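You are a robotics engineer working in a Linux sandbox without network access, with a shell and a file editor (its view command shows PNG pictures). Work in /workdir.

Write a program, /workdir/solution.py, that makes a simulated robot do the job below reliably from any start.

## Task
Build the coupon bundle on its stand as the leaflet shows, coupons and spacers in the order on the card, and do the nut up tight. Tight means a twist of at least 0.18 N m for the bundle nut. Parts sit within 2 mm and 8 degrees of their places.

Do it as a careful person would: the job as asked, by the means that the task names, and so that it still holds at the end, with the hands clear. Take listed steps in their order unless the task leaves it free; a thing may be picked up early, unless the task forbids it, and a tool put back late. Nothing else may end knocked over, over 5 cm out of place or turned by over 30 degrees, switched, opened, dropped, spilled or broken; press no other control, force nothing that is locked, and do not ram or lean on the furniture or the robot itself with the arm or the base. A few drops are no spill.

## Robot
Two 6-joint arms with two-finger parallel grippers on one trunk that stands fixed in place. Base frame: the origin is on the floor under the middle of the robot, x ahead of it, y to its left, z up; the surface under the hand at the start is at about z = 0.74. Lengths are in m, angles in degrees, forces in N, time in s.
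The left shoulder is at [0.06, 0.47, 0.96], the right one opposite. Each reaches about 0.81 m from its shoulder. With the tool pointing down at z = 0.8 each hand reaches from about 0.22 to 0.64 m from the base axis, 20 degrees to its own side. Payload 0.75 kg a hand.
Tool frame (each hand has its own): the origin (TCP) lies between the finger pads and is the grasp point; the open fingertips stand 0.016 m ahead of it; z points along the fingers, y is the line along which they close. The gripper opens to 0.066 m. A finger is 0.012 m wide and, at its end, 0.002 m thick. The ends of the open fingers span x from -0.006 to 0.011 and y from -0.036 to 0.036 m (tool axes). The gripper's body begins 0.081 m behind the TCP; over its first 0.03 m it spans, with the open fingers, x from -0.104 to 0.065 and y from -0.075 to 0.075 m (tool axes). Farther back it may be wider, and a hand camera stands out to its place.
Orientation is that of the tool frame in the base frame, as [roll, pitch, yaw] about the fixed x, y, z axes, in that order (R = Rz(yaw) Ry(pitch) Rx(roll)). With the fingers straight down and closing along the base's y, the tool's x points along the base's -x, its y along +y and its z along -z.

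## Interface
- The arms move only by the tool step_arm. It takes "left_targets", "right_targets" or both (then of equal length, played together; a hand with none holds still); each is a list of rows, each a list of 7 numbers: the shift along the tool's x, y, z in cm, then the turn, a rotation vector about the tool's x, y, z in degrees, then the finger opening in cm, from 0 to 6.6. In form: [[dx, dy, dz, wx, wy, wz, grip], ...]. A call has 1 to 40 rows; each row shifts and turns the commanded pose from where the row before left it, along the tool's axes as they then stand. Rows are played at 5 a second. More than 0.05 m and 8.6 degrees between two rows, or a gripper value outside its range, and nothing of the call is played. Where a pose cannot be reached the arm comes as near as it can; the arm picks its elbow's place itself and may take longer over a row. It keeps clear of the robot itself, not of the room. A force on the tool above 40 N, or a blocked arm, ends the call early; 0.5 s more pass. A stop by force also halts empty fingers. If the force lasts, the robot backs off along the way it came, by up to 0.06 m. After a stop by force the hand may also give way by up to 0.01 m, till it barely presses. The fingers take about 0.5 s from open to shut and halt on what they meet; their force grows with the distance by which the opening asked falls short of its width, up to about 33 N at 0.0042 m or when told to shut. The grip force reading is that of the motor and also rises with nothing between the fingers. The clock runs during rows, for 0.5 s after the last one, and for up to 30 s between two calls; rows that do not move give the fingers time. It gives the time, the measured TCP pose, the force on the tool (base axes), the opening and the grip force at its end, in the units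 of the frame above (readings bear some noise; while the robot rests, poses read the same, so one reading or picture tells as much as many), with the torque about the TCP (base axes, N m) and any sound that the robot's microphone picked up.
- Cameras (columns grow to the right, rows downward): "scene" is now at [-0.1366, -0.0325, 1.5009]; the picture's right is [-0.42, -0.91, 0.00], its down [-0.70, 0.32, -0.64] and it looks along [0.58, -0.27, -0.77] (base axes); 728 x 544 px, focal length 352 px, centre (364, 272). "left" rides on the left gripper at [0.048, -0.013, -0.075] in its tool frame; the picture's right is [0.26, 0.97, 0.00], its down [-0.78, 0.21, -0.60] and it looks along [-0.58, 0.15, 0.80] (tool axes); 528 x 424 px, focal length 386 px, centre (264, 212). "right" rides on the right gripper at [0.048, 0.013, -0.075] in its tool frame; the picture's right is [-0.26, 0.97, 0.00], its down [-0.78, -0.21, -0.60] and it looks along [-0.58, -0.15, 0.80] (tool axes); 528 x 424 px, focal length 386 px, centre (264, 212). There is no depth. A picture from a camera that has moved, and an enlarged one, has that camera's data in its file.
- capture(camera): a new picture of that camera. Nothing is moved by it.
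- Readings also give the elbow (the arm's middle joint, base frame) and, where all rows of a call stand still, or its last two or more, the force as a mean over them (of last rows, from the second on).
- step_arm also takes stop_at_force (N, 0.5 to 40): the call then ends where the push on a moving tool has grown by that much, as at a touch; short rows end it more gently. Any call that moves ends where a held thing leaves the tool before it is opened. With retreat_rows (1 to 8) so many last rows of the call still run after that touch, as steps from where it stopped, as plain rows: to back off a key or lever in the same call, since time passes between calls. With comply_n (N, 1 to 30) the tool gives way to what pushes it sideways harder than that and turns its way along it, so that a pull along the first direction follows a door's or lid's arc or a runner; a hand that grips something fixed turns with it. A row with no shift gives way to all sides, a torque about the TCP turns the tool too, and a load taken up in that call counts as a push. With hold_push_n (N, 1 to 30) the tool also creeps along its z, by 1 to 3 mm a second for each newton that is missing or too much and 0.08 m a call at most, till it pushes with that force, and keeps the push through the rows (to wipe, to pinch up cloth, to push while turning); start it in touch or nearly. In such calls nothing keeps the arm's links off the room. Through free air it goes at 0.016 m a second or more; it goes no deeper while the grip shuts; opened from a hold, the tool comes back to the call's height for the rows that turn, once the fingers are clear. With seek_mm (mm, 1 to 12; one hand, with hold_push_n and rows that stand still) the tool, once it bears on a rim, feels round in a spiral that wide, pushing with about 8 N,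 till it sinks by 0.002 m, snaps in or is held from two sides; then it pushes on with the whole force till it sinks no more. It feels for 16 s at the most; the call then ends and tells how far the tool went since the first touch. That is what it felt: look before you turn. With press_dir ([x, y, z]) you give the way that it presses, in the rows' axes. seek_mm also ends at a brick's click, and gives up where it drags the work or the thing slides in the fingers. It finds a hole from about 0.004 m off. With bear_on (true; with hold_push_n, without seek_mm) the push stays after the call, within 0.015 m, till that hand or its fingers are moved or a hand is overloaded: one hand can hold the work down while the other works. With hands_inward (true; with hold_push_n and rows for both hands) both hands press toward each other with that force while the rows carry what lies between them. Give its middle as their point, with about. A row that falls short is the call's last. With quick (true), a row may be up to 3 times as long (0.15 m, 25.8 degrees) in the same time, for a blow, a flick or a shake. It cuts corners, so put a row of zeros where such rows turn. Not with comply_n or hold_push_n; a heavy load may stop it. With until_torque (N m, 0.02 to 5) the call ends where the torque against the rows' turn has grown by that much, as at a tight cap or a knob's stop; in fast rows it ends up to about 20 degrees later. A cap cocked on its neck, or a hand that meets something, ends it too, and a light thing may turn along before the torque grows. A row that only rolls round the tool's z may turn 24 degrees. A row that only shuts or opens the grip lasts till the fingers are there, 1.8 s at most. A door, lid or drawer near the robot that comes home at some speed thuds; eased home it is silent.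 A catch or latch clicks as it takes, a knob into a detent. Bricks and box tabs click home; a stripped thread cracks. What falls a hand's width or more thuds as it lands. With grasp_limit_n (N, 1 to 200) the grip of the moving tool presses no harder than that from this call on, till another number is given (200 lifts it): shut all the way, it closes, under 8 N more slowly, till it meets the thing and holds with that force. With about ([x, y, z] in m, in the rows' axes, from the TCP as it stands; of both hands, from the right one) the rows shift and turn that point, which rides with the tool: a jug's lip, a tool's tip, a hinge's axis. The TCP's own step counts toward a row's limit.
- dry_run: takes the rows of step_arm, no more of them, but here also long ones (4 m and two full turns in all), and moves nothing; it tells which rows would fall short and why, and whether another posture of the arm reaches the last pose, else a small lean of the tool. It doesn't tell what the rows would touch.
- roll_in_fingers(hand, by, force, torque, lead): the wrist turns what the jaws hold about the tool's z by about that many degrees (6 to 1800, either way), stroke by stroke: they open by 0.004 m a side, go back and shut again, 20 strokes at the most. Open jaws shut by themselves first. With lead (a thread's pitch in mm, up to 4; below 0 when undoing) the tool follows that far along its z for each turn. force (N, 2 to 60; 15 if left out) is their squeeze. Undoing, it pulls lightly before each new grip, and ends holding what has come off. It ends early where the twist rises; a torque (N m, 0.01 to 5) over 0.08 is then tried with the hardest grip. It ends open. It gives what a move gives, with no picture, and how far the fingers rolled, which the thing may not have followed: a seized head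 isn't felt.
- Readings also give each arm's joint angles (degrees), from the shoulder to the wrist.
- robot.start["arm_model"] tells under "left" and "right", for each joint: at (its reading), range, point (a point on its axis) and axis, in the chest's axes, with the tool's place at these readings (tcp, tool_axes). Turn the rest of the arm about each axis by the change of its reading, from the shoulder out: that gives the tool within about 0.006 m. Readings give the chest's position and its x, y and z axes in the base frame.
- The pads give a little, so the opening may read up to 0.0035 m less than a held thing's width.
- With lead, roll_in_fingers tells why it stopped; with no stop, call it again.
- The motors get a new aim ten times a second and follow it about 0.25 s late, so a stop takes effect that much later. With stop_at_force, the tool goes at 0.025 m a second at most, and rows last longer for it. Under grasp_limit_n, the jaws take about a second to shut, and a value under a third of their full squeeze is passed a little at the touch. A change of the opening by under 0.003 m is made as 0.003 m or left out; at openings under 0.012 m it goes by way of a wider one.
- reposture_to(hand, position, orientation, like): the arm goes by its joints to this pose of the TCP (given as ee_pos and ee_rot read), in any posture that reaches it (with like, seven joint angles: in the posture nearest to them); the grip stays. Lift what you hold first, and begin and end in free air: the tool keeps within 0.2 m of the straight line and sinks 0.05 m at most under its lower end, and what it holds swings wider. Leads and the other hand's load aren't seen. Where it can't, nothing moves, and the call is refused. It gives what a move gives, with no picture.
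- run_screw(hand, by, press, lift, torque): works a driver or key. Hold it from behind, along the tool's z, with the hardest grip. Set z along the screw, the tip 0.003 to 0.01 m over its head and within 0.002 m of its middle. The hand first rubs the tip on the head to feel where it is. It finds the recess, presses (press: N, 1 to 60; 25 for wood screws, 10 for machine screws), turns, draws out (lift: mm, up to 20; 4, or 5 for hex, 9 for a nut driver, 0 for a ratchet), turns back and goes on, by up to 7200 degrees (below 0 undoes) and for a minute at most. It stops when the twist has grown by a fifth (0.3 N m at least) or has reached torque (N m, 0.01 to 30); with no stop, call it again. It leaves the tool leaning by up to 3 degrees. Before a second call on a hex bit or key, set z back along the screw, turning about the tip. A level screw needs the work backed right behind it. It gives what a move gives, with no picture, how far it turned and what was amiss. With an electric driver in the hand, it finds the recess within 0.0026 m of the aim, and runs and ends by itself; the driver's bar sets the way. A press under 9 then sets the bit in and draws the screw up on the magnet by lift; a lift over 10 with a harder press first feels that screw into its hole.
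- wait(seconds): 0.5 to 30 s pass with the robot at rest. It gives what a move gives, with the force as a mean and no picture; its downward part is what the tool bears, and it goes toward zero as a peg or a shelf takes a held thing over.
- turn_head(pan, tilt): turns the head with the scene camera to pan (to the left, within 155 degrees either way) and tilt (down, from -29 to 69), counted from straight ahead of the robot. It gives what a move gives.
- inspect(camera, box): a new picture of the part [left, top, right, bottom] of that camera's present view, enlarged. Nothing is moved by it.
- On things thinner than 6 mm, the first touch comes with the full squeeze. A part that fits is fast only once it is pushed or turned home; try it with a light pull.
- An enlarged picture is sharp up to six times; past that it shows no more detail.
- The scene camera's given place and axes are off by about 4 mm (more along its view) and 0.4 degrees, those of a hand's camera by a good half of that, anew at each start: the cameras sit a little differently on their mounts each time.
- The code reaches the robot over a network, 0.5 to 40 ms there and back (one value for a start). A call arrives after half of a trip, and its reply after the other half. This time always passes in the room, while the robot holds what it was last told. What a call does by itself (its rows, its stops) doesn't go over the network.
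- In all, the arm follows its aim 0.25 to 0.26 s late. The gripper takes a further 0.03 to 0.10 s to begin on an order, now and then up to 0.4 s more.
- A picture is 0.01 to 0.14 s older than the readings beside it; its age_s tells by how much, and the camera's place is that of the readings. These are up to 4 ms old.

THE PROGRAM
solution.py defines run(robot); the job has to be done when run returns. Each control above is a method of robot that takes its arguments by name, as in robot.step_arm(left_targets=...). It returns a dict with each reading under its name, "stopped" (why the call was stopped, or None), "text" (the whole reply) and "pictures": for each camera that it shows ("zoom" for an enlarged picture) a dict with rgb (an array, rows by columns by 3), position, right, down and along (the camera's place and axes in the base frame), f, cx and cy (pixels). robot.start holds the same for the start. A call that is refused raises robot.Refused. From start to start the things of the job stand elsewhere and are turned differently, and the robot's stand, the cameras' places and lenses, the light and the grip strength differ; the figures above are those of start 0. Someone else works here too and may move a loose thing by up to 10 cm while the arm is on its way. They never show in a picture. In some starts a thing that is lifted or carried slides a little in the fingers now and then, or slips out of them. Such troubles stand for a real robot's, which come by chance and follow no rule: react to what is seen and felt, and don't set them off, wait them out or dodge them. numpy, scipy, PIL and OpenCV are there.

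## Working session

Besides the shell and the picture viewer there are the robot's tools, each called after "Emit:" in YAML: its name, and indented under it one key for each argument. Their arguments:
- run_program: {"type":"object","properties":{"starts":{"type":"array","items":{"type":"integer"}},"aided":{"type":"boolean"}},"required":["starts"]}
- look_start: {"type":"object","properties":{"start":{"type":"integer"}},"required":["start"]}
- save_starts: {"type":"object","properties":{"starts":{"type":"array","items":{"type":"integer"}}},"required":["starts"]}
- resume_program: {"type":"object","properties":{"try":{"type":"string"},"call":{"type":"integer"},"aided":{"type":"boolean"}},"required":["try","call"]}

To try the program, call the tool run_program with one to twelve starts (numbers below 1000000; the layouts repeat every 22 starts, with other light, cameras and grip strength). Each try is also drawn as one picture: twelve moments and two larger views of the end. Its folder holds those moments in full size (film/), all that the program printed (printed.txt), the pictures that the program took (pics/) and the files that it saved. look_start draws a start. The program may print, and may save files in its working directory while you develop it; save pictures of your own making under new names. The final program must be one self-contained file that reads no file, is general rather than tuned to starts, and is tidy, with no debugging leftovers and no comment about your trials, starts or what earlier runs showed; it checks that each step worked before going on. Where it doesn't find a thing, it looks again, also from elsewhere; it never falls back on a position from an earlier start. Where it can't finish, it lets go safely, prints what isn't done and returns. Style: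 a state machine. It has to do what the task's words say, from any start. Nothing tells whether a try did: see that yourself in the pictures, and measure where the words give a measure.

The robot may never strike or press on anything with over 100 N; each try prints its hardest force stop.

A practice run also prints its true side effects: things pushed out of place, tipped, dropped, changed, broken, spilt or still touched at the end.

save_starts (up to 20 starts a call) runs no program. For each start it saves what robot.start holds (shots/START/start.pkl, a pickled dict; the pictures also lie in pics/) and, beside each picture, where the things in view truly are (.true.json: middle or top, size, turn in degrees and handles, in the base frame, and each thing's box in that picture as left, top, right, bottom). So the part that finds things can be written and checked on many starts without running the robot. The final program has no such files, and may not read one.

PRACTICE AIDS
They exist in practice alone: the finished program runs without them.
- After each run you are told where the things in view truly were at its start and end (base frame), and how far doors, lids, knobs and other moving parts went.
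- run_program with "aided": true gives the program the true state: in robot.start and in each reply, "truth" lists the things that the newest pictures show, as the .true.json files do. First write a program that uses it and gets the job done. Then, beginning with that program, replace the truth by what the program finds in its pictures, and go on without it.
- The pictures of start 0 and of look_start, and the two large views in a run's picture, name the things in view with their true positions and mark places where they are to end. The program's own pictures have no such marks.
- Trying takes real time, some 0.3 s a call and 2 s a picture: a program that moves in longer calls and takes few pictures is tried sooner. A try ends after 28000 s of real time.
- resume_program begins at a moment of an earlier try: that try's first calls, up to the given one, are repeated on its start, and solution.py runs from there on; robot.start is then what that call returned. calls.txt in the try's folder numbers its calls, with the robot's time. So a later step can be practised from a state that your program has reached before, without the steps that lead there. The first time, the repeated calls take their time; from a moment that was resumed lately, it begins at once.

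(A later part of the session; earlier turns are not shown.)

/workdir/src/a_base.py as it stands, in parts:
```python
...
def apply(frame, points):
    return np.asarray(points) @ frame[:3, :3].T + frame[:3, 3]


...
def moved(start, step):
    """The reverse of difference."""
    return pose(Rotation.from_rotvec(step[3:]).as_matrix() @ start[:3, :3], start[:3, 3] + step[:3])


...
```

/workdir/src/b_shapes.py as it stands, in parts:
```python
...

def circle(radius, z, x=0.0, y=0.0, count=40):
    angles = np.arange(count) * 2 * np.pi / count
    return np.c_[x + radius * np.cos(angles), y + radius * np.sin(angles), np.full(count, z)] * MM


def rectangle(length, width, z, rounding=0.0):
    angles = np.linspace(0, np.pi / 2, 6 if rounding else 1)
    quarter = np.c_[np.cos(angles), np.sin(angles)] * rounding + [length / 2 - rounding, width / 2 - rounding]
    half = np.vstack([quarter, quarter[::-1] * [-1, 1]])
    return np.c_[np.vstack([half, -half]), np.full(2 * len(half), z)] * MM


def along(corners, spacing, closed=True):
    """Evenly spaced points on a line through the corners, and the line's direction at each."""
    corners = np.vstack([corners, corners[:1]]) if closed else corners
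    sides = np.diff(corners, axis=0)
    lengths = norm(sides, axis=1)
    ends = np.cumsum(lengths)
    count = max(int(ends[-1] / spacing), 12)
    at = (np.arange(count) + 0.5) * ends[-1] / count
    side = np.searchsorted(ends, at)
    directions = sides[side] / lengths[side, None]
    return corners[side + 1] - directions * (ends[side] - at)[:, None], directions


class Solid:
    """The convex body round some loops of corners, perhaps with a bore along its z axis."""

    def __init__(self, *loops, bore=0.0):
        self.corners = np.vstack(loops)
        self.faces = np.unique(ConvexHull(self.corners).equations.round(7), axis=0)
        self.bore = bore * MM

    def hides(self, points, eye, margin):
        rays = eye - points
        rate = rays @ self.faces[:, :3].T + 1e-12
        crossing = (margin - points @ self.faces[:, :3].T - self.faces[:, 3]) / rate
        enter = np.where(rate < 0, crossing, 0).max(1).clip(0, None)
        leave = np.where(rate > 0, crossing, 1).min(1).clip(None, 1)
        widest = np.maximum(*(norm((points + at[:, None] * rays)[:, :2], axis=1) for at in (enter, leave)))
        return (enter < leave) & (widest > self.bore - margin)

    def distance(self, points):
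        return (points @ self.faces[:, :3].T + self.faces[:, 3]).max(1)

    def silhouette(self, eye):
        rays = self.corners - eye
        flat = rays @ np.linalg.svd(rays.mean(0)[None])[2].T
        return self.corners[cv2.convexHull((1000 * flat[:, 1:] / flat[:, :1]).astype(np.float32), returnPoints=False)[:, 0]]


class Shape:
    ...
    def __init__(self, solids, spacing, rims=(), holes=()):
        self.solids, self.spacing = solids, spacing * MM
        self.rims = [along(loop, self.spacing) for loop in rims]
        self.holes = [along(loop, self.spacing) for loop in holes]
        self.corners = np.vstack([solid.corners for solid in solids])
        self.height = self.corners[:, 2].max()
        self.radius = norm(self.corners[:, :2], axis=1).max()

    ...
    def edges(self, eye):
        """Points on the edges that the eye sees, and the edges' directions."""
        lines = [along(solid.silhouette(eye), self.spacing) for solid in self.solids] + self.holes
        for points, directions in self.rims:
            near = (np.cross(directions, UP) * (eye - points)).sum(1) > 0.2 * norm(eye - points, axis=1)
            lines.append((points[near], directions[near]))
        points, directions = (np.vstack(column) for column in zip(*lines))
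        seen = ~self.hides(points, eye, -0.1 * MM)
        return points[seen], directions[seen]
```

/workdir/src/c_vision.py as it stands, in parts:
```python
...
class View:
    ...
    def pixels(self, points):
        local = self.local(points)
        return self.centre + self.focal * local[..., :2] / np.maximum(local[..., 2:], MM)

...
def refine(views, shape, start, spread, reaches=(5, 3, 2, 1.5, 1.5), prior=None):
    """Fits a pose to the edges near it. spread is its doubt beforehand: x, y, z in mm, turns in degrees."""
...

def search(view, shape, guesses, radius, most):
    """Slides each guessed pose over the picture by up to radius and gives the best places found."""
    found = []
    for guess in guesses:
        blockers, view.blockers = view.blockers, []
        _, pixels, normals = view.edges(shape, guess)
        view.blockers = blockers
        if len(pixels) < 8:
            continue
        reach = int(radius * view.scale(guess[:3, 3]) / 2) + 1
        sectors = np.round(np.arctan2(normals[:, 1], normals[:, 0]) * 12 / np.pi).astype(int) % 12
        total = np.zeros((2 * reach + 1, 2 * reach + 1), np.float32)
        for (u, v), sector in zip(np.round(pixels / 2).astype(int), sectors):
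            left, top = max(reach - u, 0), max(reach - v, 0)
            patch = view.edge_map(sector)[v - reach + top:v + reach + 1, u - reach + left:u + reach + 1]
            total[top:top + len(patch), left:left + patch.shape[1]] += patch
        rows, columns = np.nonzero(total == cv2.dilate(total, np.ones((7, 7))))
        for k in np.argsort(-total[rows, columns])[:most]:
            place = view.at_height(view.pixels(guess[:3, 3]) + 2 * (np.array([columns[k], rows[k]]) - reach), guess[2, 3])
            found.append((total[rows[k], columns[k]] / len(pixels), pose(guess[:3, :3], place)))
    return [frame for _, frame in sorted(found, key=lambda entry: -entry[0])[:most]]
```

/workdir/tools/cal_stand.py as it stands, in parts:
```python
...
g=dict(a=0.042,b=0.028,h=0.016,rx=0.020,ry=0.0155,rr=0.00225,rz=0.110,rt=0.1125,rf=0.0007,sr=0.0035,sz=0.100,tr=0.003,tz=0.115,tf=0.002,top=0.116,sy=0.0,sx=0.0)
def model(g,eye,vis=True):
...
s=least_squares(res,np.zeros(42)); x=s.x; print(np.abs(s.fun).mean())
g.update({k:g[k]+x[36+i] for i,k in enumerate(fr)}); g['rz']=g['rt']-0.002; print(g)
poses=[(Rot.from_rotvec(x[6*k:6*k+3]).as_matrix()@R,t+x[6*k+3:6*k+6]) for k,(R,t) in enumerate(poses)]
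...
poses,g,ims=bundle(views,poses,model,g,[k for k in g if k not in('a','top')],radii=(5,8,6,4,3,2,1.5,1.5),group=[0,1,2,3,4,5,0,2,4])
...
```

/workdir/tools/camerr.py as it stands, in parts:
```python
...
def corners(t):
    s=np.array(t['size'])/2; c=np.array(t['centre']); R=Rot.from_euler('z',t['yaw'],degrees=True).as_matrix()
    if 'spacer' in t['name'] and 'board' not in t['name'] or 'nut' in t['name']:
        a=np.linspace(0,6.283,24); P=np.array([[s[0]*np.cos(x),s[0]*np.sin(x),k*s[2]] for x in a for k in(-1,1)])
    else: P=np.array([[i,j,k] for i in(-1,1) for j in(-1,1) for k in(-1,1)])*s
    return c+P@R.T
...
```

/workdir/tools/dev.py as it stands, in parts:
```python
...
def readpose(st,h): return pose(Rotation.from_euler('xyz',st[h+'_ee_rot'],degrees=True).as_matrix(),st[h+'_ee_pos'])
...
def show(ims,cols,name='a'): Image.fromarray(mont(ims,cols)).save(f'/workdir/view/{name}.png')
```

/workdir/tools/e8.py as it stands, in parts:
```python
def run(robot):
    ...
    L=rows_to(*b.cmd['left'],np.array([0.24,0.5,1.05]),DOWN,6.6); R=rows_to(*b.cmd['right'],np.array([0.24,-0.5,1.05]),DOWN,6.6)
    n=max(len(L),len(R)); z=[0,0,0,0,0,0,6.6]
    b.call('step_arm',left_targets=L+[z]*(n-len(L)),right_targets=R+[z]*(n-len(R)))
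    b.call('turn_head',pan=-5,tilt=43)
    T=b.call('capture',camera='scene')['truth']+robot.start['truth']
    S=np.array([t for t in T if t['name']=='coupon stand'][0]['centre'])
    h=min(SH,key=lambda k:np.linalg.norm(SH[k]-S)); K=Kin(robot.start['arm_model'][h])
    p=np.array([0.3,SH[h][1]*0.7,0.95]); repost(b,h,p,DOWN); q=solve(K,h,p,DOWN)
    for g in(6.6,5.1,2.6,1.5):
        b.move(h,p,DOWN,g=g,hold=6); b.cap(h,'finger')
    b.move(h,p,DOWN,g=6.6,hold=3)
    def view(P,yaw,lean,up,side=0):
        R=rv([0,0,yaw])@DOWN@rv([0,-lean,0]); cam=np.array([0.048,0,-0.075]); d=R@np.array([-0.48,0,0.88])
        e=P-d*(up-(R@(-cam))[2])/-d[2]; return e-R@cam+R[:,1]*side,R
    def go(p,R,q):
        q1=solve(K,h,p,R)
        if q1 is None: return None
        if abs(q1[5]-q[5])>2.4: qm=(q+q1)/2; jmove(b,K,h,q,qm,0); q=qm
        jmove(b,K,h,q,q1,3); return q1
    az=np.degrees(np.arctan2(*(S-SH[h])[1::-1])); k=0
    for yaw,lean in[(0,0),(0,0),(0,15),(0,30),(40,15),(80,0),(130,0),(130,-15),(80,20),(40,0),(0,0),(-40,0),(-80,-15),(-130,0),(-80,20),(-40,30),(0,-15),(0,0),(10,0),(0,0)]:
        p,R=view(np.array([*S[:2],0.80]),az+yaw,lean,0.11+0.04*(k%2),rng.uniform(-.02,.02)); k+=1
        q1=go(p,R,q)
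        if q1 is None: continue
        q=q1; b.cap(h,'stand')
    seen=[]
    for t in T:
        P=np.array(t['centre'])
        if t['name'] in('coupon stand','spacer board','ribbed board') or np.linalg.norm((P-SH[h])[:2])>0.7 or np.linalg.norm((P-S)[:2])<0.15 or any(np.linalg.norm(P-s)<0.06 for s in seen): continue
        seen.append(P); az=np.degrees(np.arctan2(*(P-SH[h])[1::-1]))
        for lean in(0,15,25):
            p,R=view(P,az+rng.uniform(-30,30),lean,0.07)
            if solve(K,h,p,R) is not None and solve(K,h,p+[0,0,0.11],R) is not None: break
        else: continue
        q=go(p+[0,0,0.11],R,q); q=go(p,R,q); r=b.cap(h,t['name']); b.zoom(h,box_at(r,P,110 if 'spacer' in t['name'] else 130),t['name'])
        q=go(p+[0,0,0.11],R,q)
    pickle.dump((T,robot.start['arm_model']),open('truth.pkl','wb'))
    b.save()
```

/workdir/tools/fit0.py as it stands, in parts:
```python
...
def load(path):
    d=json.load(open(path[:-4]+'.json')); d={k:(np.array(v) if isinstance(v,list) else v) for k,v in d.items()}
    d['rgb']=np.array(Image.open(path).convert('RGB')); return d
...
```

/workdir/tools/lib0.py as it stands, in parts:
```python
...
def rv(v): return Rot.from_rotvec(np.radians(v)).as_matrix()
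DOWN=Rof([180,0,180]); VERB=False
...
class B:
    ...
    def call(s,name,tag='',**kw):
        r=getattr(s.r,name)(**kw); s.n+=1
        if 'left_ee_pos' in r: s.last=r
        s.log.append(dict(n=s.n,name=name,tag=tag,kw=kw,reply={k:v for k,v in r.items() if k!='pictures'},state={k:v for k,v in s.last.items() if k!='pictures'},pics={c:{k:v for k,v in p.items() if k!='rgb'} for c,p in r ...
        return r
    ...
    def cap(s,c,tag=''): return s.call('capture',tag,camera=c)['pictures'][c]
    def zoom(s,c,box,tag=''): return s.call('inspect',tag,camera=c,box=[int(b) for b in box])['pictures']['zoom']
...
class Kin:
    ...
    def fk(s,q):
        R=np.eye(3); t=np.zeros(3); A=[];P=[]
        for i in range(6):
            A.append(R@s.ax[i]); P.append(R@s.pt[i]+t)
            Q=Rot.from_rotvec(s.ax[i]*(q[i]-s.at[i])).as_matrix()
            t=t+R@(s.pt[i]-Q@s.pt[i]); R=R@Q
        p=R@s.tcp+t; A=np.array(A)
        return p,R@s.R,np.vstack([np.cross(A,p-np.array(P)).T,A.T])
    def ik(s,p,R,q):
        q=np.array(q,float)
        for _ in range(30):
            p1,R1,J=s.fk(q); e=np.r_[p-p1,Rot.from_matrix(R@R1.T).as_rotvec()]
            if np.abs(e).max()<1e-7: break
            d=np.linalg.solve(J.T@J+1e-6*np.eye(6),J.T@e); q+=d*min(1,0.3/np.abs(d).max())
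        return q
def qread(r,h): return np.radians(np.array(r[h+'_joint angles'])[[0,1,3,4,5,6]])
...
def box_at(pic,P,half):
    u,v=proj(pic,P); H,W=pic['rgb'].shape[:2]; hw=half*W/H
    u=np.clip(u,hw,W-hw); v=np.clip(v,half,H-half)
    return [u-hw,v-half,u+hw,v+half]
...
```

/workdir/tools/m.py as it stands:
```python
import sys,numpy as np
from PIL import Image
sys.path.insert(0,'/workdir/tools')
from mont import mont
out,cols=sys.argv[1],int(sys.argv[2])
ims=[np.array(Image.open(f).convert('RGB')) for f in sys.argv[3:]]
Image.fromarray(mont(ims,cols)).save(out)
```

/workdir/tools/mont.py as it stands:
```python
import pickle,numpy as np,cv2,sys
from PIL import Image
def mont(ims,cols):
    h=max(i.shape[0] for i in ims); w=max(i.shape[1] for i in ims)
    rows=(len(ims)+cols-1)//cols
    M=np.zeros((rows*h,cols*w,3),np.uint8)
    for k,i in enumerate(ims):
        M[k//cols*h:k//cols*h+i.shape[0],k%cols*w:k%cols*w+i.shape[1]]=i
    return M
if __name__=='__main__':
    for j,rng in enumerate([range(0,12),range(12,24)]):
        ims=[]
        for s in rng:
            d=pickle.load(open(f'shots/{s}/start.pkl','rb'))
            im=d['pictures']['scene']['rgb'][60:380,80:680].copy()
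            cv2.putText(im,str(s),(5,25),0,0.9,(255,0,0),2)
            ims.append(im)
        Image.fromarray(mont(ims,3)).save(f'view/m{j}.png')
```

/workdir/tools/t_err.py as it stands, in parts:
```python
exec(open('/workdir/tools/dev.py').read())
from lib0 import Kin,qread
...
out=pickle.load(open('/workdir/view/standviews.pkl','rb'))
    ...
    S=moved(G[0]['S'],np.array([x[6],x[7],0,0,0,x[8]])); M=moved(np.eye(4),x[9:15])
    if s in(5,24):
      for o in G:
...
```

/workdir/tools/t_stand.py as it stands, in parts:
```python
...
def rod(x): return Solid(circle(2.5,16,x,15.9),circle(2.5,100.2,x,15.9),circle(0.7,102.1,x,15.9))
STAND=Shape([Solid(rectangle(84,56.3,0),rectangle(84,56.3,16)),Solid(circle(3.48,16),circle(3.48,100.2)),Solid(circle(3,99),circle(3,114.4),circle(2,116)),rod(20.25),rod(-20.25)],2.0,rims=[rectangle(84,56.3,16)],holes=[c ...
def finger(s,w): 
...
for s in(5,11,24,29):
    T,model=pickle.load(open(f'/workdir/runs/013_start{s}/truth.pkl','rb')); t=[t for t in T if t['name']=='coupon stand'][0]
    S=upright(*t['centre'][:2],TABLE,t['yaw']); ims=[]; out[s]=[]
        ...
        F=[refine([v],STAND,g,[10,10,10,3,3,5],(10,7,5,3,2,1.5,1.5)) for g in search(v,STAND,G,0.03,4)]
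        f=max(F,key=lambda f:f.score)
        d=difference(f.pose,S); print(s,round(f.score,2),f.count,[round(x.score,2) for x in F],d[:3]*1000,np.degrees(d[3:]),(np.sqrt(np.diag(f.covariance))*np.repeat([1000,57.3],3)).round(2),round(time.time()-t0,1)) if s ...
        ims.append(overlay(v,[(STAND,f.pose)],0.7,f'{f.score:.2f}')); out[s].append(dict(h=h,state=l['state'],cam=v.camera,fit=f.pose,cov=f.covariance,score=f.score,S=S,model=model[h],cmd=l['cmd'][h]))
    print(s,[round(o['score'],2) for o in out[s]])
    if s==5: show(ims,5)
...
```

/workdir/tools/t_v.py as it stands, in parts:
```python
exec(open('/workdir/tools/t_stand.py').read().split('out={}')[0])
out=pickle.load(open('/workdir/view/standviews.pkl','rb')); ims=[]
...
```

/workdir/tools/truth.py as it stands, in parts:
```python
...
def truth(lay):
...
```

View /workdir/view/a.png

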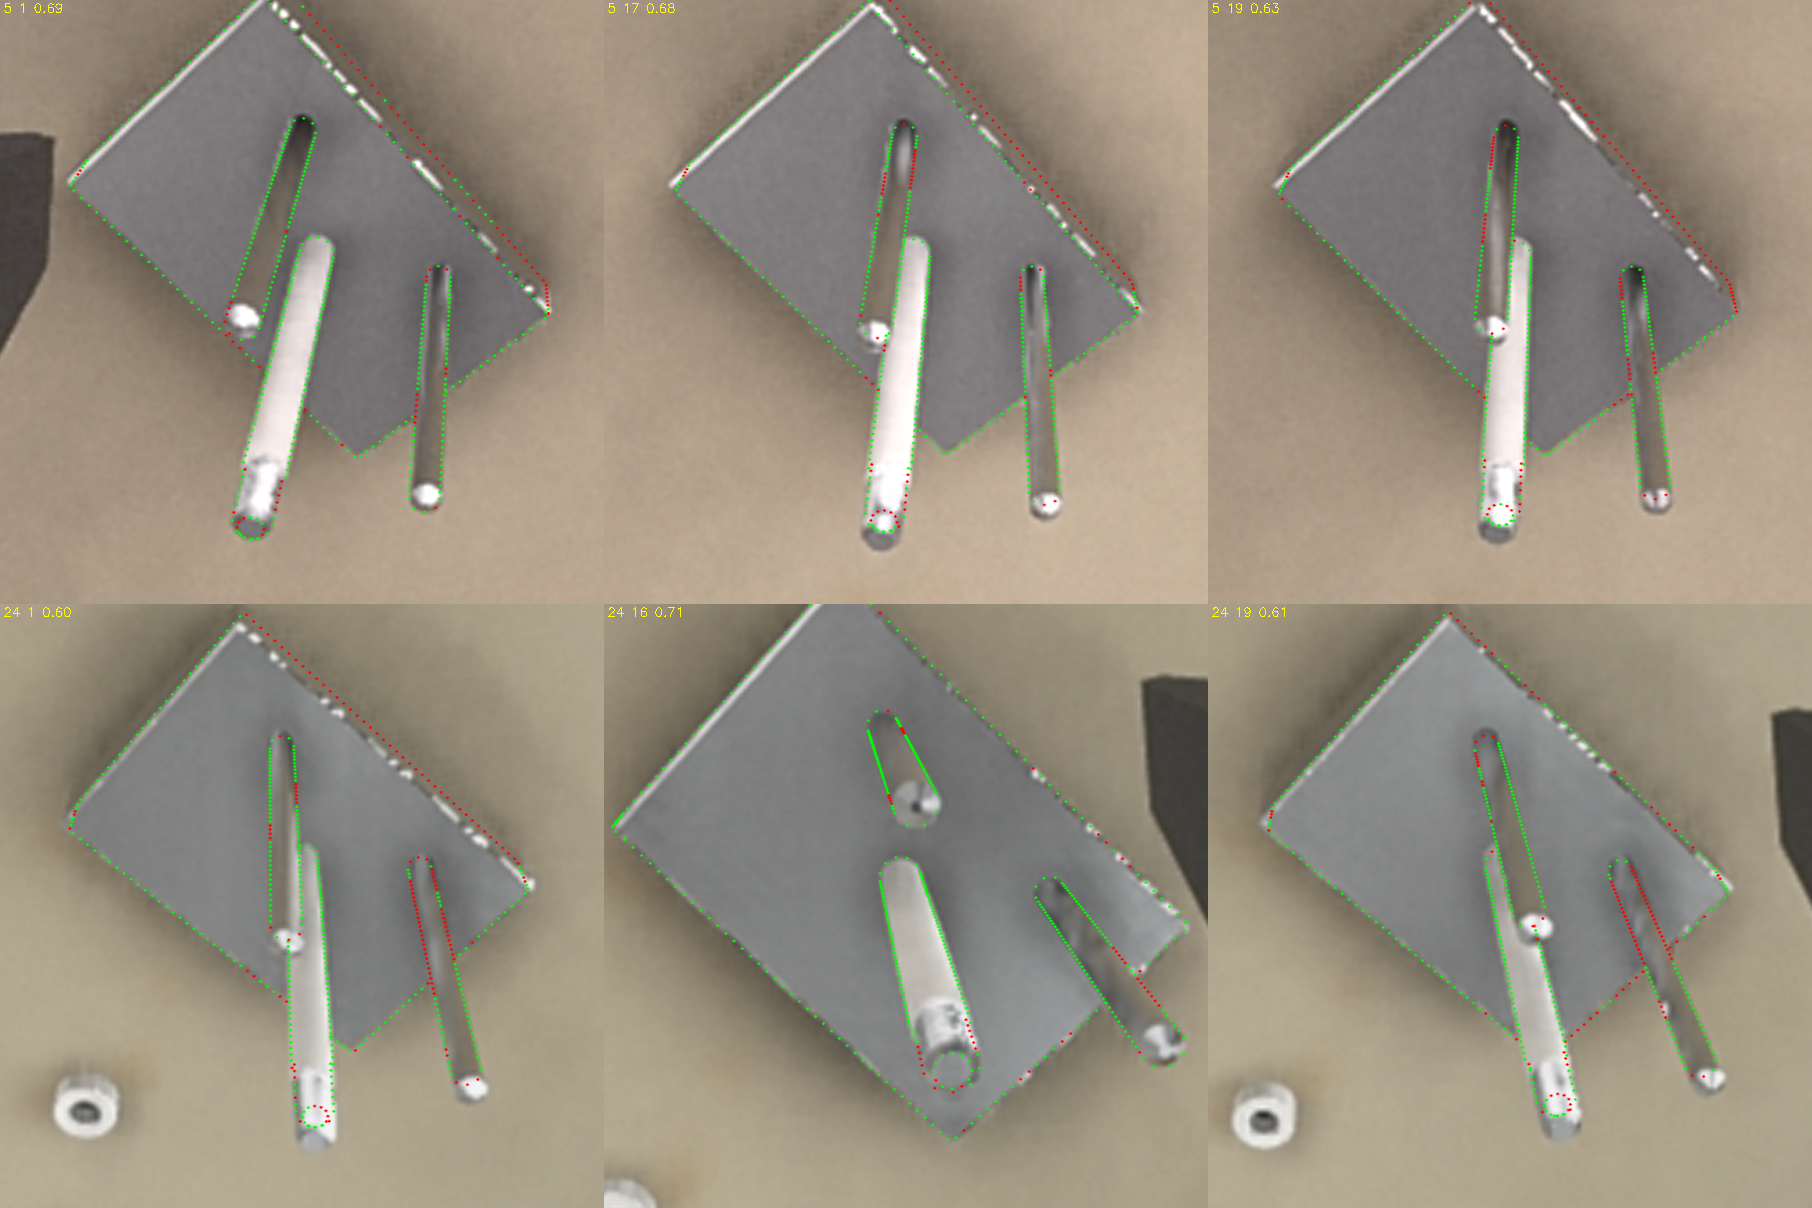

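```bash
cd /workdir; python3 - <<'EOF'
s=open('src/b_shapes.py').read()
old=s[s.index('def along('):s.index('class Solid')]
new='''def along(corners, eye, spacing):
    """Points on a loop, spaced as the eye sees it and closer in bends, and its direction at each."""
    sides = np.roll(corners, -1, axis=0) - corners
    rays = (corners - eye) / norm(corners - eye, axis=1)[:, None]
    shares = norm(np.cross(sides, rays), axis=1) / spacing + 0.7
    ends = np.cumsum(shares)
    at = np.arange(0.5, ends[-1])
    side = np.searchsorted(ends, at)
    points = corners[side] + sides[side] * (1 - (ends[side] - at) / shares[side])[:, None]
    return points, sides[side] / norm(sides[side], axis=1)[:, None]


'''
s=s.replace(old,new)
s=s.replace('''        self.solids, self.spacing = solids, spacing * MM
        self.rims = [along(loop, self.spacing) for loop in rims]
        self.holes = [along(loop, self.spacing) for loop in holes]
''','''        self.solids, self.spacing, self.rims, self.holes = solids, spacing * MM, list(rims), list(holes)
''')
s=s.replace('''        lines = [along(solid.silhouette(eye), self.spacing) for solid in self.solids] + self.holes
        for points, directions in self.rims:
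''','''        lines = [along(loop, eye, self.spacing) for loop in [s.silhouette(eye) for s in self.solids] + self.holes]
        for loop in self.rims:
            points, directions = along(loop, eye, self.spacing)
''')
s=s.replace("count=40):","count=32):")
open('src/b_shapes.py','w').write(s)
s=open('src/c_vision.py').read()
s=s.replace('''def search(view''','''def polish(views, shape, fit, spread, prior=None):
    """Tries the fit again from both sides of the direction in which it is least sure."""
    units = np.repeat([1, shape.radius], 3)
    weak = np.linalg.eigh(fit.covariance * np.outer(units, units))[1][:, -1] / units
    points = views[0].edges(shape, fit.pose)[0]
    nudged = apply(moved(fit.pose, 1e-4 * weak) @ inv(fit.pose), points)
    weak *= 1e-4 / norm(views[0].pixels(nudged) - views[0].pixels(points), axis=1).max()
    prior = fit.pose if prior is None else prior
    tries = [refine(views, shape, moved(fit.pose, k * weak), spread, (3, 2, 1.5, 1.5), prior) for k in (-12, -8, -4, 4, 8, 12)]
    return max([fit] + tries, key=lambda entry: entry.score)


def search(view''')
open('src/c_vision.py','w').write(s)
s=open('tools/t_stand.py').read()
s=s.replace("f=max(F,key=lambda f:f.score)","f=polish([v],STAND,max(F,key=lambda f:f.score),[10,10,10,3,3,5])").replace("if s==5 else 0","if s==0 else 0").replace("[round(o['score'],2) for o in out[s]]","np.round([o['score'] for o in out[s]],2)")
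s=s.replace("Solid(rectangle(84,56.3,0),rectangle(84,56.3,16))","Solid(rectangle(84,56,0.6),rectangle(84,56,15.4),rectangle(82.8,54.8,16))").replace("rims=[rectangle(84,56.3,16)]","rims=[rectangle(84,56,15.4)]")
open('tools/t_stand.py','w').write(s)
EOF
python3 tools/t_stand.py; sed -i 's/if s in(5,24):/if s in(24,):/' tools/t_err.py; python3 tools/t_err.py
```

```text
5 [0.62 0.68 0.61 0.67 0.68 0.64 0.75 0.69 0.65 0.67 0.67 0.6  0.63 0.67 0.66 0.67 0.71 0.64 0.62 0.62]
11 [0.6  0.65 0.74 0.77 0.71 0.72 0.45 0.49 0.78 0.62 0.61 0.63 0.78 0.81 0.72 0.7  0.62 0.63 0.58 0.63]
24 [0.57 0.56 0.62 0.58 0.7  0.56 0.72 0.66 0.68 0.71 0.57 0.59 0.69 0.72 0.63 0.61 0.69 0.61 0.67 0.63]
29 [0.62 0.68 0.61 0.66 0.54 0.7  0.73 0.66 0.72 0.64 0.68 0.62 0.69 0.59 0.72 0.63 0.7  0.64 0.64 0.65]
5 left offs [ 0.584  0.203  0.198 -0.758 -1.133  2.369] mount [  2.546   1.706 -10.507] [ 0.042  0.663 -0.   ] rms [1.111 0.865 2.406 0.592 0.301 0.308]
11 right offs [ 0.217  0.239  0.795  2.232 -3.3    2.949] mount [ 0.905 -1.601 -5.869] [-0.181  1.167  0.   ] rms [0.989 0.998 2.221 0.611 0.769 0.226]
24 right offs [-0.511  0.01  -0.43   0.836  1.229  0.497] mount [ 1.786  1.592 -3.522] [-0.03   0.756  0.   ] rms [0.941 1.179 2.372 0.302 0.436 0.215]
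[ 36.   5. 114.   0.  62.   0.] [-0.4  0.1 -0.9  0.7  2.2  0.7] [ 0.6 -0.2 -0.7 -0.1 -0.3 -0. ] [0 0 0 0 0 0]
[ 33. -10. 134.   1.  43.  -4.] [-0.8  0.4 -0.6  1.3  1.3 -0.2] [ 0.3 -0.6  0.1  0.2 -0.9  0.1] [-1 -1  1  1 -1 -1]
[ 51. -59. 157.  -9.  53.  18.] [-2.  -0.2 -0.5  2.1  1.1 -1.3] [ 0.8  0.3 -0.3 -0.5 -0.3  0.9] [ 1 -1  1 -1  1  1]
[ 18.  -1. 124.  16.  51. -68.] [-0.2  0.4 -0.5  0.7  1.   0.5] [-0.5 -0.2 -1.3  0.   0.3 -0.7] [-1  1 -1  1 -1 -1]
[ 26.  11.  99.   0.  71. -91.] [-1.2 -0.8 -0.4  0.9  1.7  0. ] [ 0.3 -0.2 -1.4 -0.1  0.3 -0.1] [ 1  1 -1 -1  1 -1]
[  30.   18.   96.    0.   67. -136.] [-1.   0.2 -0.5  1.8  1.4 -0.5] [ 0.2  0.  -1.4 -0.1  0.4 -0.5] [ 1  1 -1  0 -1 -1]
[  39.   11.  101.  -13.   61. -122.] [-1.4  0.2 -1.9  2.1  2.6 -1.5] [ 0.1 -1.  -0.5 -0.2 -0.   0. ] [ 1 -1  1 -1 -1  1]
[  11.   17.  101.   20.   70. -115.] [-0.2 -0.4  0.3  0.7  0.5  1.1] [-0.1 -0.3 -0.7  0.1  0.1  0.4] [-1  1  0  1  1  1]
[ 27.   6. 106.  -0.  70. -50.] [-0.3  0.3 -0.3  0.8  0.7  0.8] [ 0.2 -1.4 -0.1 -0.  -0.1  0.3] [ 1 -1  1 -1 -1  1]
[ 38.   6. 113.   0.  62.   1.] [-0.5 -0.3 -0.3  0.9  1.4  1. ] [ 0.6 -0.5  0.3 -0.  -0.6  0.8] [ 1  0  1  0 -1  1]
[ 45.   3. 110.   0.  69.  48.] [-0.9  0.3 -0.4  0.9  1.   0.1] [ 0.2 -1.1 -0.9 -0.   0.1  0. ] [ 1 -1 -1  0  1  1]
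[ 32.  15. 103.  15.  68.  69.] [-0.5  0.2 -0.5  0.7  1.3  0.9] [-0.1 -0.1 -1.   0.4 -0.1  0.2] [-1  1 -1  1 -1  1]
[ 43.  23.  81.   0.  77. 136.] [-0.6  0.5 -1.4  1.   2.2  0.2] [ 0.3 -0.6 -0.6 -0.1 -0.1  0.2] [ 1  1 -1 -1  1  1]
[ 63.  17. 102. -20.  70. 115.] [-1.  -0.4 -0.3  1.5  1.1 -0.6] [ 0.5 -1.6  0.1 -0.3 -0.2 -0.1] [ 1 -1  1 -1 -1 -1]
[ 92. -12. 131. -32.  69. 109.] [-2.4 -1.6 -1.3  2.6  1.7 -2.8] [ 0.4 -0.4 -0.1 -0.5 -0.3  0.4] [ 1 -1  1 -1 -1 -1]
[35. 20. 94. -1. 81. -2.] [-0.6 -0.2 -0.3  0.9  1.2  0.3] [-0.2 -0.2 -1.   0.2  0.3 -0.1] [-1  1 -1  1  1 -1]
[ 36.  -1. 113.  -0.  69.  -1.] [-0.8  0.1 -0.4  1.1  1.  -0. ] [ 0.2 -1.5  0.5  0.  -0.4  0.3] [ 1 -1  1  1 -1  1]
[ 34.   6. 113.  -0.  62. -13.] [-0.8  0.3 -0.4  1.2  1.  -0.2] [-0.6 -0.2 -0.5 -0.  -0.6 -0.8] [-1  1  0  0 -1 -1]
[ 35.  -1. 114.   0.  68.  -2.] [-0.8  0.5 -0.4  1.   0.8  0.2] [ 0.3 -1.   0.2 -0.1 -0.2  0.6] [ 1 -1  1  0  1  1]
29 left offs [-0.205  0.647 -0.635 -0.103  0.977 -0.873] mount [ 0.115 -1.582 -3.424] [ 0.043  0.41  -0.   ] rms [0.473 0.629 1.533 0.521 0.244 0.175]
```

```bash
cd /workdir; sed -e "s/g.update({k:g\[k\]+x\[36+i\] for i,k in enumerate(fr)}); g\['rz'\]=g\['rt'\]-0.002; print(g)/g.update({k:g[k]+x[36+i] for i,k in enumerate(fr)}); g['rz']=g['rt']-0.002/" -e "s/^for R,t in poses.*//" tools/cal_stand.py > /tmp/cs.py; cat >> /tmp/cs.py <<'EOF'
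k=0.020/g['rx']; print({n:round(((v-g['h'])*k+0.016 if n in('rz','rt','sz','tz','top','h') else v*k)*1000,2) for n,v in g.items()})
EOF
python3 /tmp/cs.py | tail -2; python3 tools/m.py view/a.png 3 runs/010_start5/pics/0{39,44,45,48,54,58}_zoom.png
```

```text
1.5 med 0.161 {'b': np.float64(28.24), 'h': np.float64(16.07), 'rx': np.float64(20.27), 'ry': np.float64(15.9), 'rr': np.float64(2.53), 'rz': np.float64(100.21), 'rt': np.float64(102.1), 'rf': np.float64(0.69), 'sr': np.float64(3.48), 'sz': np.float64(100.21), 'tr': np.float64(3.05), 'tz': np.float64(114.42), 'tf': np.float64(2.0), 'sy': np.float64(-0.01), 'sx': np.float64(-0.01)}
{'a': np.float64(41.44), 'b': np.float64(27.86), 'h': np.float64(16.0), 'rx': np.float64(20.0), 'ry': np.float64(15.69), 'rr': np.float64(2.5), 'rz': np.float64(99.03), 'rt': np.float64(100.88), 'rf': np.float64(0.68), 'sr': np.float64(3.44), 'sz': np.float64(99.02), 'tr': np.float64(3.01), 'tz': np.float64(113.04), 'tf': np.float64(1.98), 'top': np.float64(114.6), 'sy': np.float64(-0.0), 'sx': np.float64(-0.01)}
```

View /workdir/view/a.png

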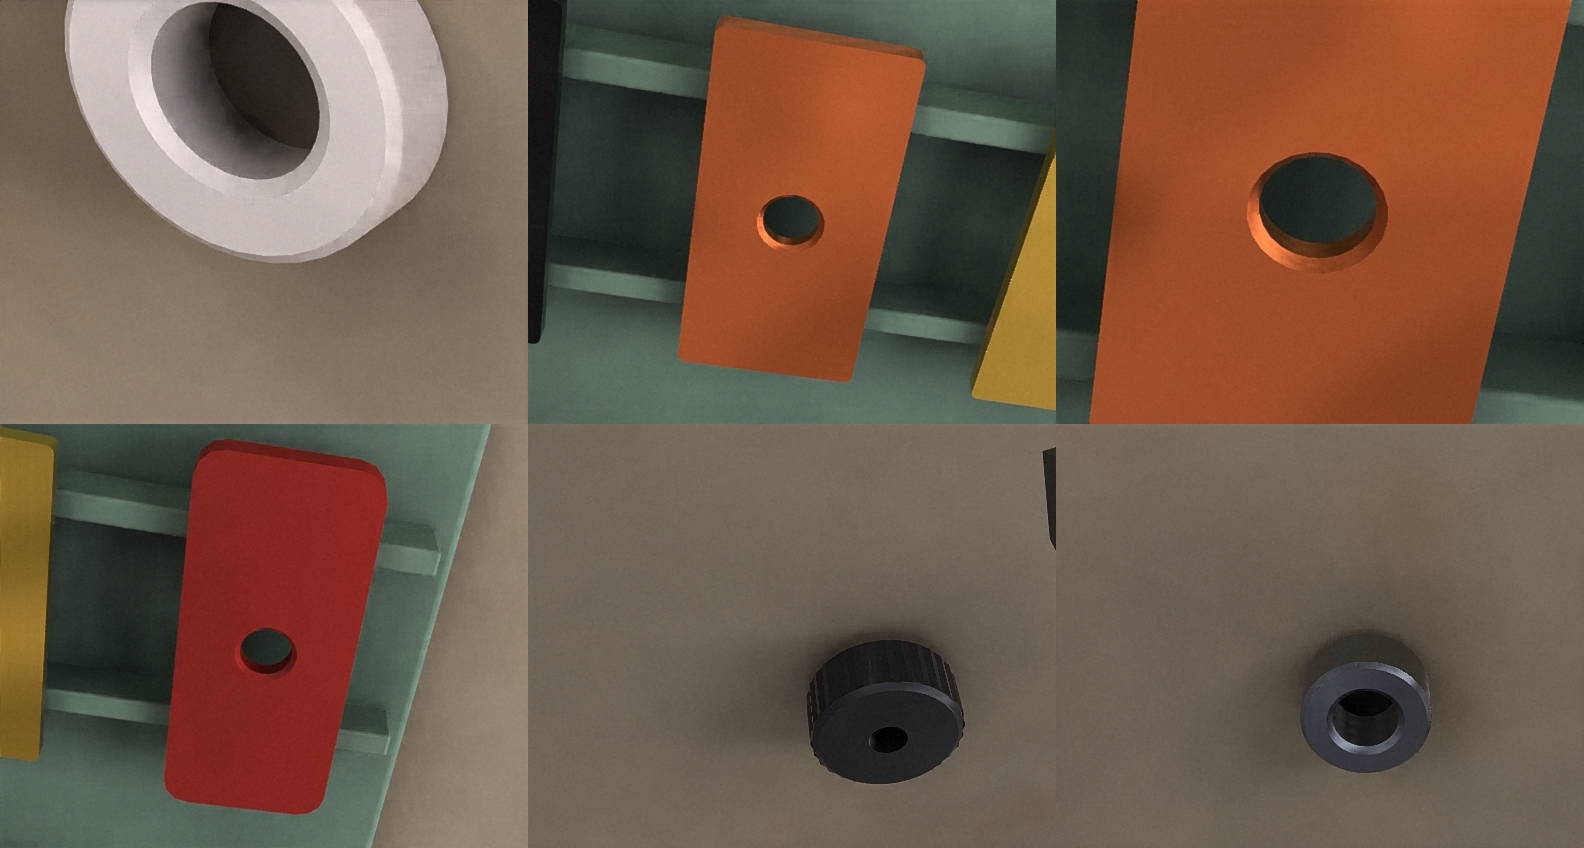

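```bash
cd /workdir; python3 - <<'EOF'
s=open('tools/e8.py').read()
a=s.index("    for g in(6.6,5.1"); b=s.index("    def view(")
s=s[:a]+s[b:]
s=s.replace("q=q1; b.cap(h,'stand')","q=q1; r=b.cap(h,'wide'); b.zoom(h,box_at(r,[*S[:2],0.808],112),'stand')")
s=s.replace("0.11+0.04*(k%2)","0.10+0.02*(k%2)")
a=s.index("    seen=[]"); b=s.index("    pickle.dump((T")
s=s[:a]+'''    p=np.array([0.3,0,0.93]); R=DOWN@rv([0,-15,0]); q=go(p,R,q)
    def jstep(q0,q1,n,tag):
        P=[K.fk(q0+(q1-q0)*t)[:2] for t in np.linspace(0,1,n+1)]
        rows=[[*(100*A.T@(c-a)),*Rot.from_matrix(A.T@C).as_rotvec(degrees=True),6.6] for (a,A),(c,C) in zip(P,P[1:])]
        b.cmd[h]=P[-1]; b.call('step_arm',tag,**{h+'_targets':np.array(rows).tolist()})
    for j,st,n in((0,0.1,10),(1,0.15,14),(3,0.1,9),(4,0.1,9)):
        for sg in [1]*n+[-1]*(2*n)+[1]*n:
            q1=q.copy(); q1[j]+=np.radians(sg*st); jstep(q,q1,1,'ramp%d'%j); q=q1
'''+s[b:]
open('tools/e9.py','w').write(s)
EOF
cat tools/lib0.py tools/e9.py > solution.py
```

```text
(no output)
```

Emit:
run_program:
  starts: [5,11,24]
  aided: true

```text
start 5: the program ran to its end; ended at 179 s after 233 calls; force stops 0; side effects: none; picture: runs/014_start5/film.png
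truly, at the start (base frame, m): coupon stand middle [0.33, 0.11, 0.798], turned 3.0 degrees; end plate middle [0.525, 0.231, 0.756], turned 5.0 degrees; copper coupon middle [0.441, 0.266, 0.756], turned 6.0 degrees; brass spacer middle [0.493, 0.112, 0.744], turned 68.0 degrees; bronze coupon middle [0.511, 0.362, 0.756], turned 8.0 degrees; brass coupon middle [0.436, 0.31, 0.756], turned 5.0 degrees; plastic spacer middle [0.556, -0.22, 0.744], turned 20.0 degrees; blued steel coupon middle [0.52, 0.275, 0.756], turned 7.0 degrees; steel spacer middle [0.523, -0.335, 0.744], turned -32.0 degrees; cast iron coupon middle [0.445, 0.223, 0.756], turned 4.0 degrees; steel spacer middle [0.435, -0.285, 0.744], turned -52.0 degrees; aluminium coupon middle [0.516, 0.319, 0.756], turned 6.0 degrees; plastic spacer middle [0.627, -0.04, 0.744], turned -176.0 degrees; end plate middle [0.431, 0.354, 0.756], turned 7.0 degrees; bundle nut middle [0.629, -0.233, 0.747], turned 170.0 degrees; ribbed board middle [0.478, 0.292, 0.747], turned -84.0 degrees
truly, at the end (base frame, m): coupon stand middle [0.33, 0.11, 0.798], turned 3.0 degrees; end plate middle [0.525, 0.231, 0.756], turned 5.0 degrees; plastic spacer middle [0.465, 0.055, 0.744], turned 63.0 degrees; copper coupon middle [0.441, 0.266, 0.756], turned 6.0 degrees; brass spacer middle [0.493, 0.112, 0.744], turned 68.0 degrees; brass coupon middle [0.436, 0.31, 0.756], turned 5.0 degrees; plastic spacer middle [0.556, -0.22, 0.744], turned 20.0 degrees; cast iron coupon middle [0.445, 0.223, 0.756], turned 4.0 degrees; steel spacer middle [0.435, -0.285, 0.744], turned -52.0 degrees; plastic spacer middle [0.627, -0.04, 0.744], turned -176.0 degrees; end plate middle [0.431, 0.354, 0.756], turned 7.0 degrees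; bundle nut middle [0.629, -0.233, 0.747], turned 170.0 degrees; spacer board middle [0.51, -0.1, 0.743], turned -90.0 degrees; ribbed board middle [0.478, 0.292, 0.747], turned -84.0 degrees
repost 5.6 [-0.     0.002 -0.001] [30.1, -10.8, 0.0, 123.7, 0.2, 67.5, 29.9] None

start 11: the program ran to its end; ended at 182 s after 233 calls; force stops 0; side effects: none; picture: runs/014_start11/film.png
truly, at the start (base frame, m): coupon stand middle [0.343, -0.216, 0.798], turned 133.0 degrees; end plate middle [0.448, 0.216, 0.756], turned -23.0 degrees; plastic spacer middle [0.475, -0.03, 0.744], turned -12.0 degrees; copper coupon middle [0.39, 0.287, 0.756], turned -22.0 degrees; brass spacer middle [0.342, -0.013, 0.744], turned 147.0 degrees; bronze coupon middle [0.497, 0.339, 0.756], turned -20.0 degrees; brass spacer middle [0.534, 0.063, 0.744], turned 180.0 degrees; brass coupon middle [0.406, 0.328, 0.756], turned -23.0 degrees; plastic spacer middle [0.572, 0.069, 0.744], turned 140.0 degrees; blued steel coupon middle [0.464, 0.257, 0.756], turned -21.0 degrees; steel spacer middle [0.477, 0.124, 0.744], turned -25.0 degrees; cast iron coupon middle [0.373, 0.246, 0.756], turned -24.0 degrees; steel spacer middle [0.553, -0.316, 0.744], turned 157.0 degrees; aluminium coupon middle [0.48, 0.298, 0.756], turned -22.0 degrees; plastic spacer middle [0.625, 0.069, 0.744], turned 114.0 degrees; end plate middle [0.422, 0.369, 0.756], turned -21.0 degrees
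truly, at the end (base frame, m): coupon stand middle [0.343, -0.216, 0.798], turned 133.0 degrees; end plate middle [0.448, 0.216, 0.756], turned -23.0 degrees; plastic spacer middle [0.475, -0.03, 0.744], turned -12.0 degrees; copper coupon middle [0.39, 0.287, 0.756], turned -22.0 degrees; brass spacer middle [0.342, -0.013, 0.744], turned 147.0 degrees; bronze coupon middle [0.497, 0.339, 0.756], turned -20.0 degrees; brass spacer middle [0.534, 0.063, 0.744], turned 180.0 degrees; brass coupon middle [0.406, 0.328, 0.756], turned -23.0 degrees; plastic spacer middle [0.572, 0.069, 0.744], turned 140.0 degrees; blued steel coupon middle [0.464, 0.257, 0.756], turned -21.0 degrees; steel spacer middle [0.477, 0.124, 0.744], turned -25.0 degrees; cast iron coupon middle [0.373, 0.246, 0.756], turned -24.0 degrees; steel spacer middle [0.553, -0.316, 0.744], turned 157.0 degrees; aluminium coupon middle [0.48, 0.298, 0.756], turned -22.0 degrees; plastic spacer middle [0.625, 0.069, 0.744], turned 114.0 degrees; end plate middle [0.422, 0.369, 0.756], turned -21.0 degrees
repost 5.5 [-0.    -0.002 -0.001] [30.1, -10.7, 0.0, 123.8, 0.1, 67.5, 30.0] None

start 24: the program ran to its end; ended at 178 s after 233 calls; force stops 0; side effects: none; picture: runs/014_start24/film.png
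truly, at the start (base frame, m): coupon stand middle [0.382, -0.23, 0.798], turned 69.0 degrees; end plate middle [0.524, -0.068, 0.756], turned -7.0 degrees; plastic spacer middle [0.469, -0.251, 0.744], turned -111.0 degrees; copper coupon middle [0.449, -0.016, 0.756], turned -6.0 degrees; bronze coupon middle [0.538, 0.063, 0.756], turned -4.0 degrees; brass spacer middle [0.523, -0.241, 0.744], turned 106.0 degrees; brass coupon middle [0.454, 0.028, 0.756], turned -7.0 degrees; plastic spacer middle [0.375, -0.449, 0.744], turned -98.0 degrees; blued steel coupon middle [0.529, -0.024, 0.756], turned -5.0 degrees; steel spacer middle [0.597, -0.201, 0.744], turned -115.0 degrees; cast iron coupon middle [0.445, -0.06, 0.756], turned -8.0 degrees; steel spacer middle [0.681, -0.208, 0.744], turned 69.0 degrees; aluminium coupon middle [0.533, 0.019, 0.756], turned -6.0 degrees; plastic spacer middle [0.507, -0.569, 0.744], turned 32.0 degrees; end plate middle [0.458, 0.071, 0.756], turned -5.0 degrees; bundle nut middle [0.663, -0.458, 0.747], turned 19.0 degrees
truly, at the end (base frame, m): coupon stand middle [0.382, -0.23, 0.798], turned 69.0 degrees; end plate middle [0.524, -0.068, 0.756], turned -7.0 degrees; plastic spacer middle [0.469, -0.251, 0.744], turned -111.0 degrees; copper coupon middle [0.449, -0.016, 0.756], turned -6.0 degrees; bronze coupon middle [0.538, 0.063, 0.756], turned -4.0 degrees; brass spacer middle [0.523, -0.241, 0.744], turned 106.0 degrees; brass coupon middle [0.454, 0.028, 0.756], turned -7.0 degrees; blued steel coupon middle [0.529, -0.024, 0.756], turned -5.0 degrees; steel spacer middle [0.597, -0.201, 0.744], turned -115.0 degrees; cast iron coupon middle [0.445, -0.06, 0.756], turned -8.0 degrees; steel spacer middle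 [0.681, -0.208, 0.744], turned 69.0 degrees; aluminium coupon middle [0.533, 0.019, 0.756], turned -6.0 degrees; end plate middle [0.458, 0.071, 0.756], turned -5.0 degrees; bundle nut middle [0.663, -0.458, 0.747], turned 19.0 degrees; ribbed board middle [0.491, 0.002, 0.747], turned -96.0 degrees
repost 5.6 [-0.001 -0.002 -0.001] [30.1, -10.8, 0.0, 123.8, 0.1, 67.5, 29.9] None
```

```bash
cd /workdir; cat > tools/t_ramp.py <<'EOF'
exec(open('/workdir/tools/dev.py').read())
from lib0 import Kin,qread
ims=[]
for s in(5,11,24):
    log=pickle.load(open(f'/workdir/runs/014_start{s}/log.pkl','rb')); T,model=pickle.load(open(f'/workdir/runs/014_start{s}/truth.pkl','rb'))
    for j in(0,1,3,4):
        L=[l for l in log if l['tag']==f'ramp{j}']; h=[k for k in L[0]['kw']][0][:-8]; K=Kin(model[h]); X=[];Y=[]
        for l in L:
            Tt=readpose(l['state'],h); q=K.ik(Tt[:3,3],Tt[:3,:3],qread(l['state'],h)); X.append(K.ik(*l['cmd'][h],q)[j]); Y.append(q)
        X=np.degrees(X);Y=np.degrees(Y); im=np.full((330,420,3),255,np.uint8); sc=70 if j==1 else 150; x0=X[-1]
        P=np.c_[210+(X-x0)*sc,165-(Y[:,j]-Y[:,j].mean())*sc]
        for g in np.arange(-3,3,0.2): cv2.line(im,(int(210+g*sc),0),(int(210+g*sc),330),(230,230,230)); cv2.line(im,(0,int(165+g*sc)),(420,int(165+g*sc)),(230,230,230))
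        cv2.polylines(im,[P.astype(np.int32)],False,(0,0,255),1,cv2.LINE_AA)
        for p in P: cv2.circle(im,tuple(p.astype(int)),2,(255,0,0),-1)
        cv2.putText(im,f'{s} j{j} grid .2deg; others ptp {np.ptp(Y,axis=0).round(2)}',(3,12),0,0.4,(0,0,0)); ims.append(im)
show(ims,4)
EOF
python3 tools/t_ramp.py; sed -i 's/013_start/014_start/g' tools/t_stand.py; python3 tools/t_stand.py >/dev/null 2>&1; python3 tools/t_ramp.py; python3 tools/t_err.py
```

```text
5 left offs [ 0.584  0.203  0.198 -0.758 -1.133  2.369] mount [  2.546   1.706 -10.507] [ 0.042  0.663 -0.   ] rms [1.111 0.865 2.406 0.592 0.301 0.308]
11 right offs [ 0.217  0.239  0.795  2.232 -3.3    2.949] mount [ 0.905 -1.601 -5.869] [-0.181  1.167  0.   ] rms [0.989 0.998 2.221 0.611 0.769 0.226]
24 right offs [-0.511  0.01  -0.43   0.836  1.229  0.497] mount [ 1.786  1.592 -3.522] [-0.03   0.756  0.   ] rms [0.941 1.179 2.372 0.302 0.436 0.215]
[ 36.   5. 114.   0.  62.   0.] [-0.4  0.1 -0.9  0.7  2.2  0.7] [ 0.6 -0.2 -0.7 -0.1 -0.3 -0. ] [0 0 0 0 0 0]
[ 33. -10. 134.   1.  43.  -4.] [-0.8  0.4 -0.6  1.3  1.3 -0.2] [ 0.3 -0.6  0.1  0.2 -0.9  0.1] [-1 -1  1  1 -1 -1]
[ 51. -59. 157.  -9.  53.  18.] [-2.  -0.2 -0.5  2.1  1.1 -1.3] [ 0.8  0.3 -0.3 -0.5 -0.3  0.9] [ 1 -1  1 -1  1  1]
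[ 18.  -1. 124.  16.  51. -68.] [-0.2  0.4 -0.5  0.7  1.   0.5] [-0.5 -0.2 -1.3  0.   0.3 -0.7] [-1  1 -1  1 -1 -1]
[ 26.  11.  99.   0.  71. -91.] [-1.2 -0.8 -0.4  0.9  1.7  0. ] [ 0.3 -0.2 -1.4 -0.1  0.3 -0.1] [ 1  1 -1 -1  1 -1]
[  30.   18.   96.    0.   67. -136.] [-1.   0.2 -0.5  1.8  1.4 -0.5] [ 0.2  0.  -1.4 -0.1  0.4 -0.5] [ 1  1 -1  0 -1 -1]
[  39.   11.  101.  -13.   61. -122.] [-1.4  0.2 -1.9  2.1  2.6 -1.5] [ 0.1 -1.  -0.5 -0.2 -0.   0. ] [ 1 -1  1 -1 -1  1]
[  11.   17.  101.   20.   70. -115.] [-0.2 -0.4  0.3  0.7  0.5  1.1] [-0.1 -0.3 -0.7  0.1  0.1  0.4] [-1  1  0  1  1  1]
[ 27.   6. 106.  -0.  70. -50.] [-0.3  0.3 -0.3  0.8  0.7  0.8] [ 0.2 -1.4 -0.1 -0.  -0.1  0.3] [ 1 -1  1 -1 -1  1]
[ 38.   6. 113.   0.  62.   1.] [-0.5 -0.3 -0.3  0.9  1.4  1. ] [ 0.6 -0.5  0.3 -0.  -0.6  0.8] [ 1  0  1  0 -1  1]
[ 45.   3. 110.   0.  69.  48.] [-0.9  0.3 -0.4  0.9  1.   0.1] [ 0.2 -1.1 -0.9 -0.   0.1  0. ] [ 1 -1 -1  0  1  1]
[ 32.  15. 103.  15.  68.  69.] [-0.5  0.2 -0.5  0.7  1.3  0.9] [-0.1 -0.1 -1.   0.4 -0.1  0.2] [-1  1 -1  1 -1  1]
[ 43.  23.  81.   0.  77. 136.] [-0.6  0.5 -1.4  1.   2.2  0.2] [ 0.3 -0.6 -0.6 -0.1 -0.1  0.2] [ 1  1 -1 -1  1  1]
[ 63.  17. 102. -20.  70. 115.] [-1.  -0.4 -0.3  1.5  1.1 -0.6] [ 0.5 -1.6  0.1 -0.3 -0.2 -0.1] [ 1 -1  1 -1 -1 -1]
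[ 92. -12. 131. -32.  69. 109.] [-2.4 -1.6 -1.3  2.6  1.7 -2.8] [ 0.4 -0.4 -0.1 -0.5 -0.3  0.4] [ 1 -1  1 -1 -1 -1]
[35. 20. 94. -1. 81. -2.] [-0.6 -0.2 -0.3  0.9  1.2  0.3] [-0.2 -0.2 -1.   0.2  0.3 -0.1] [-1  1 -1  1  1 -1]
[ 36.  -1. 113.  -0.  69.  -1.] [-0.8  0.1 -0.4  1.1  1.  -0. ] [ 0.2 -1.5  0.5  0.  -0.4  0.3] [ 1 -1  1  1 -1  1]
[ 34.   6. 113.  -0.  62. -13.] [-0.8  0.3 -0.4  1.2  1.  -0.2] [-0.6 -0.2 -0.5 -0.  -0.6 -0.8] [-1  1  0  0 -1 -1]
[ 35.  -1. 114.   0.  68.  -2.] [-0.8  0.5 -0.4  1.   0.8  0.2] [ 0.3 -1.   0.2 -0.1 -0.2  0.6] [ 1 -1  1  0  1  1]
29 left offs [-0.205  0.647 -0.635 -0.103  0.977 -0.873] mount [ 0.115 -1.582 -3.424] [ 0.043  0.41  -0.   ] rms [0.473 0.629 1.533 0.521 0.244 0.175]
```

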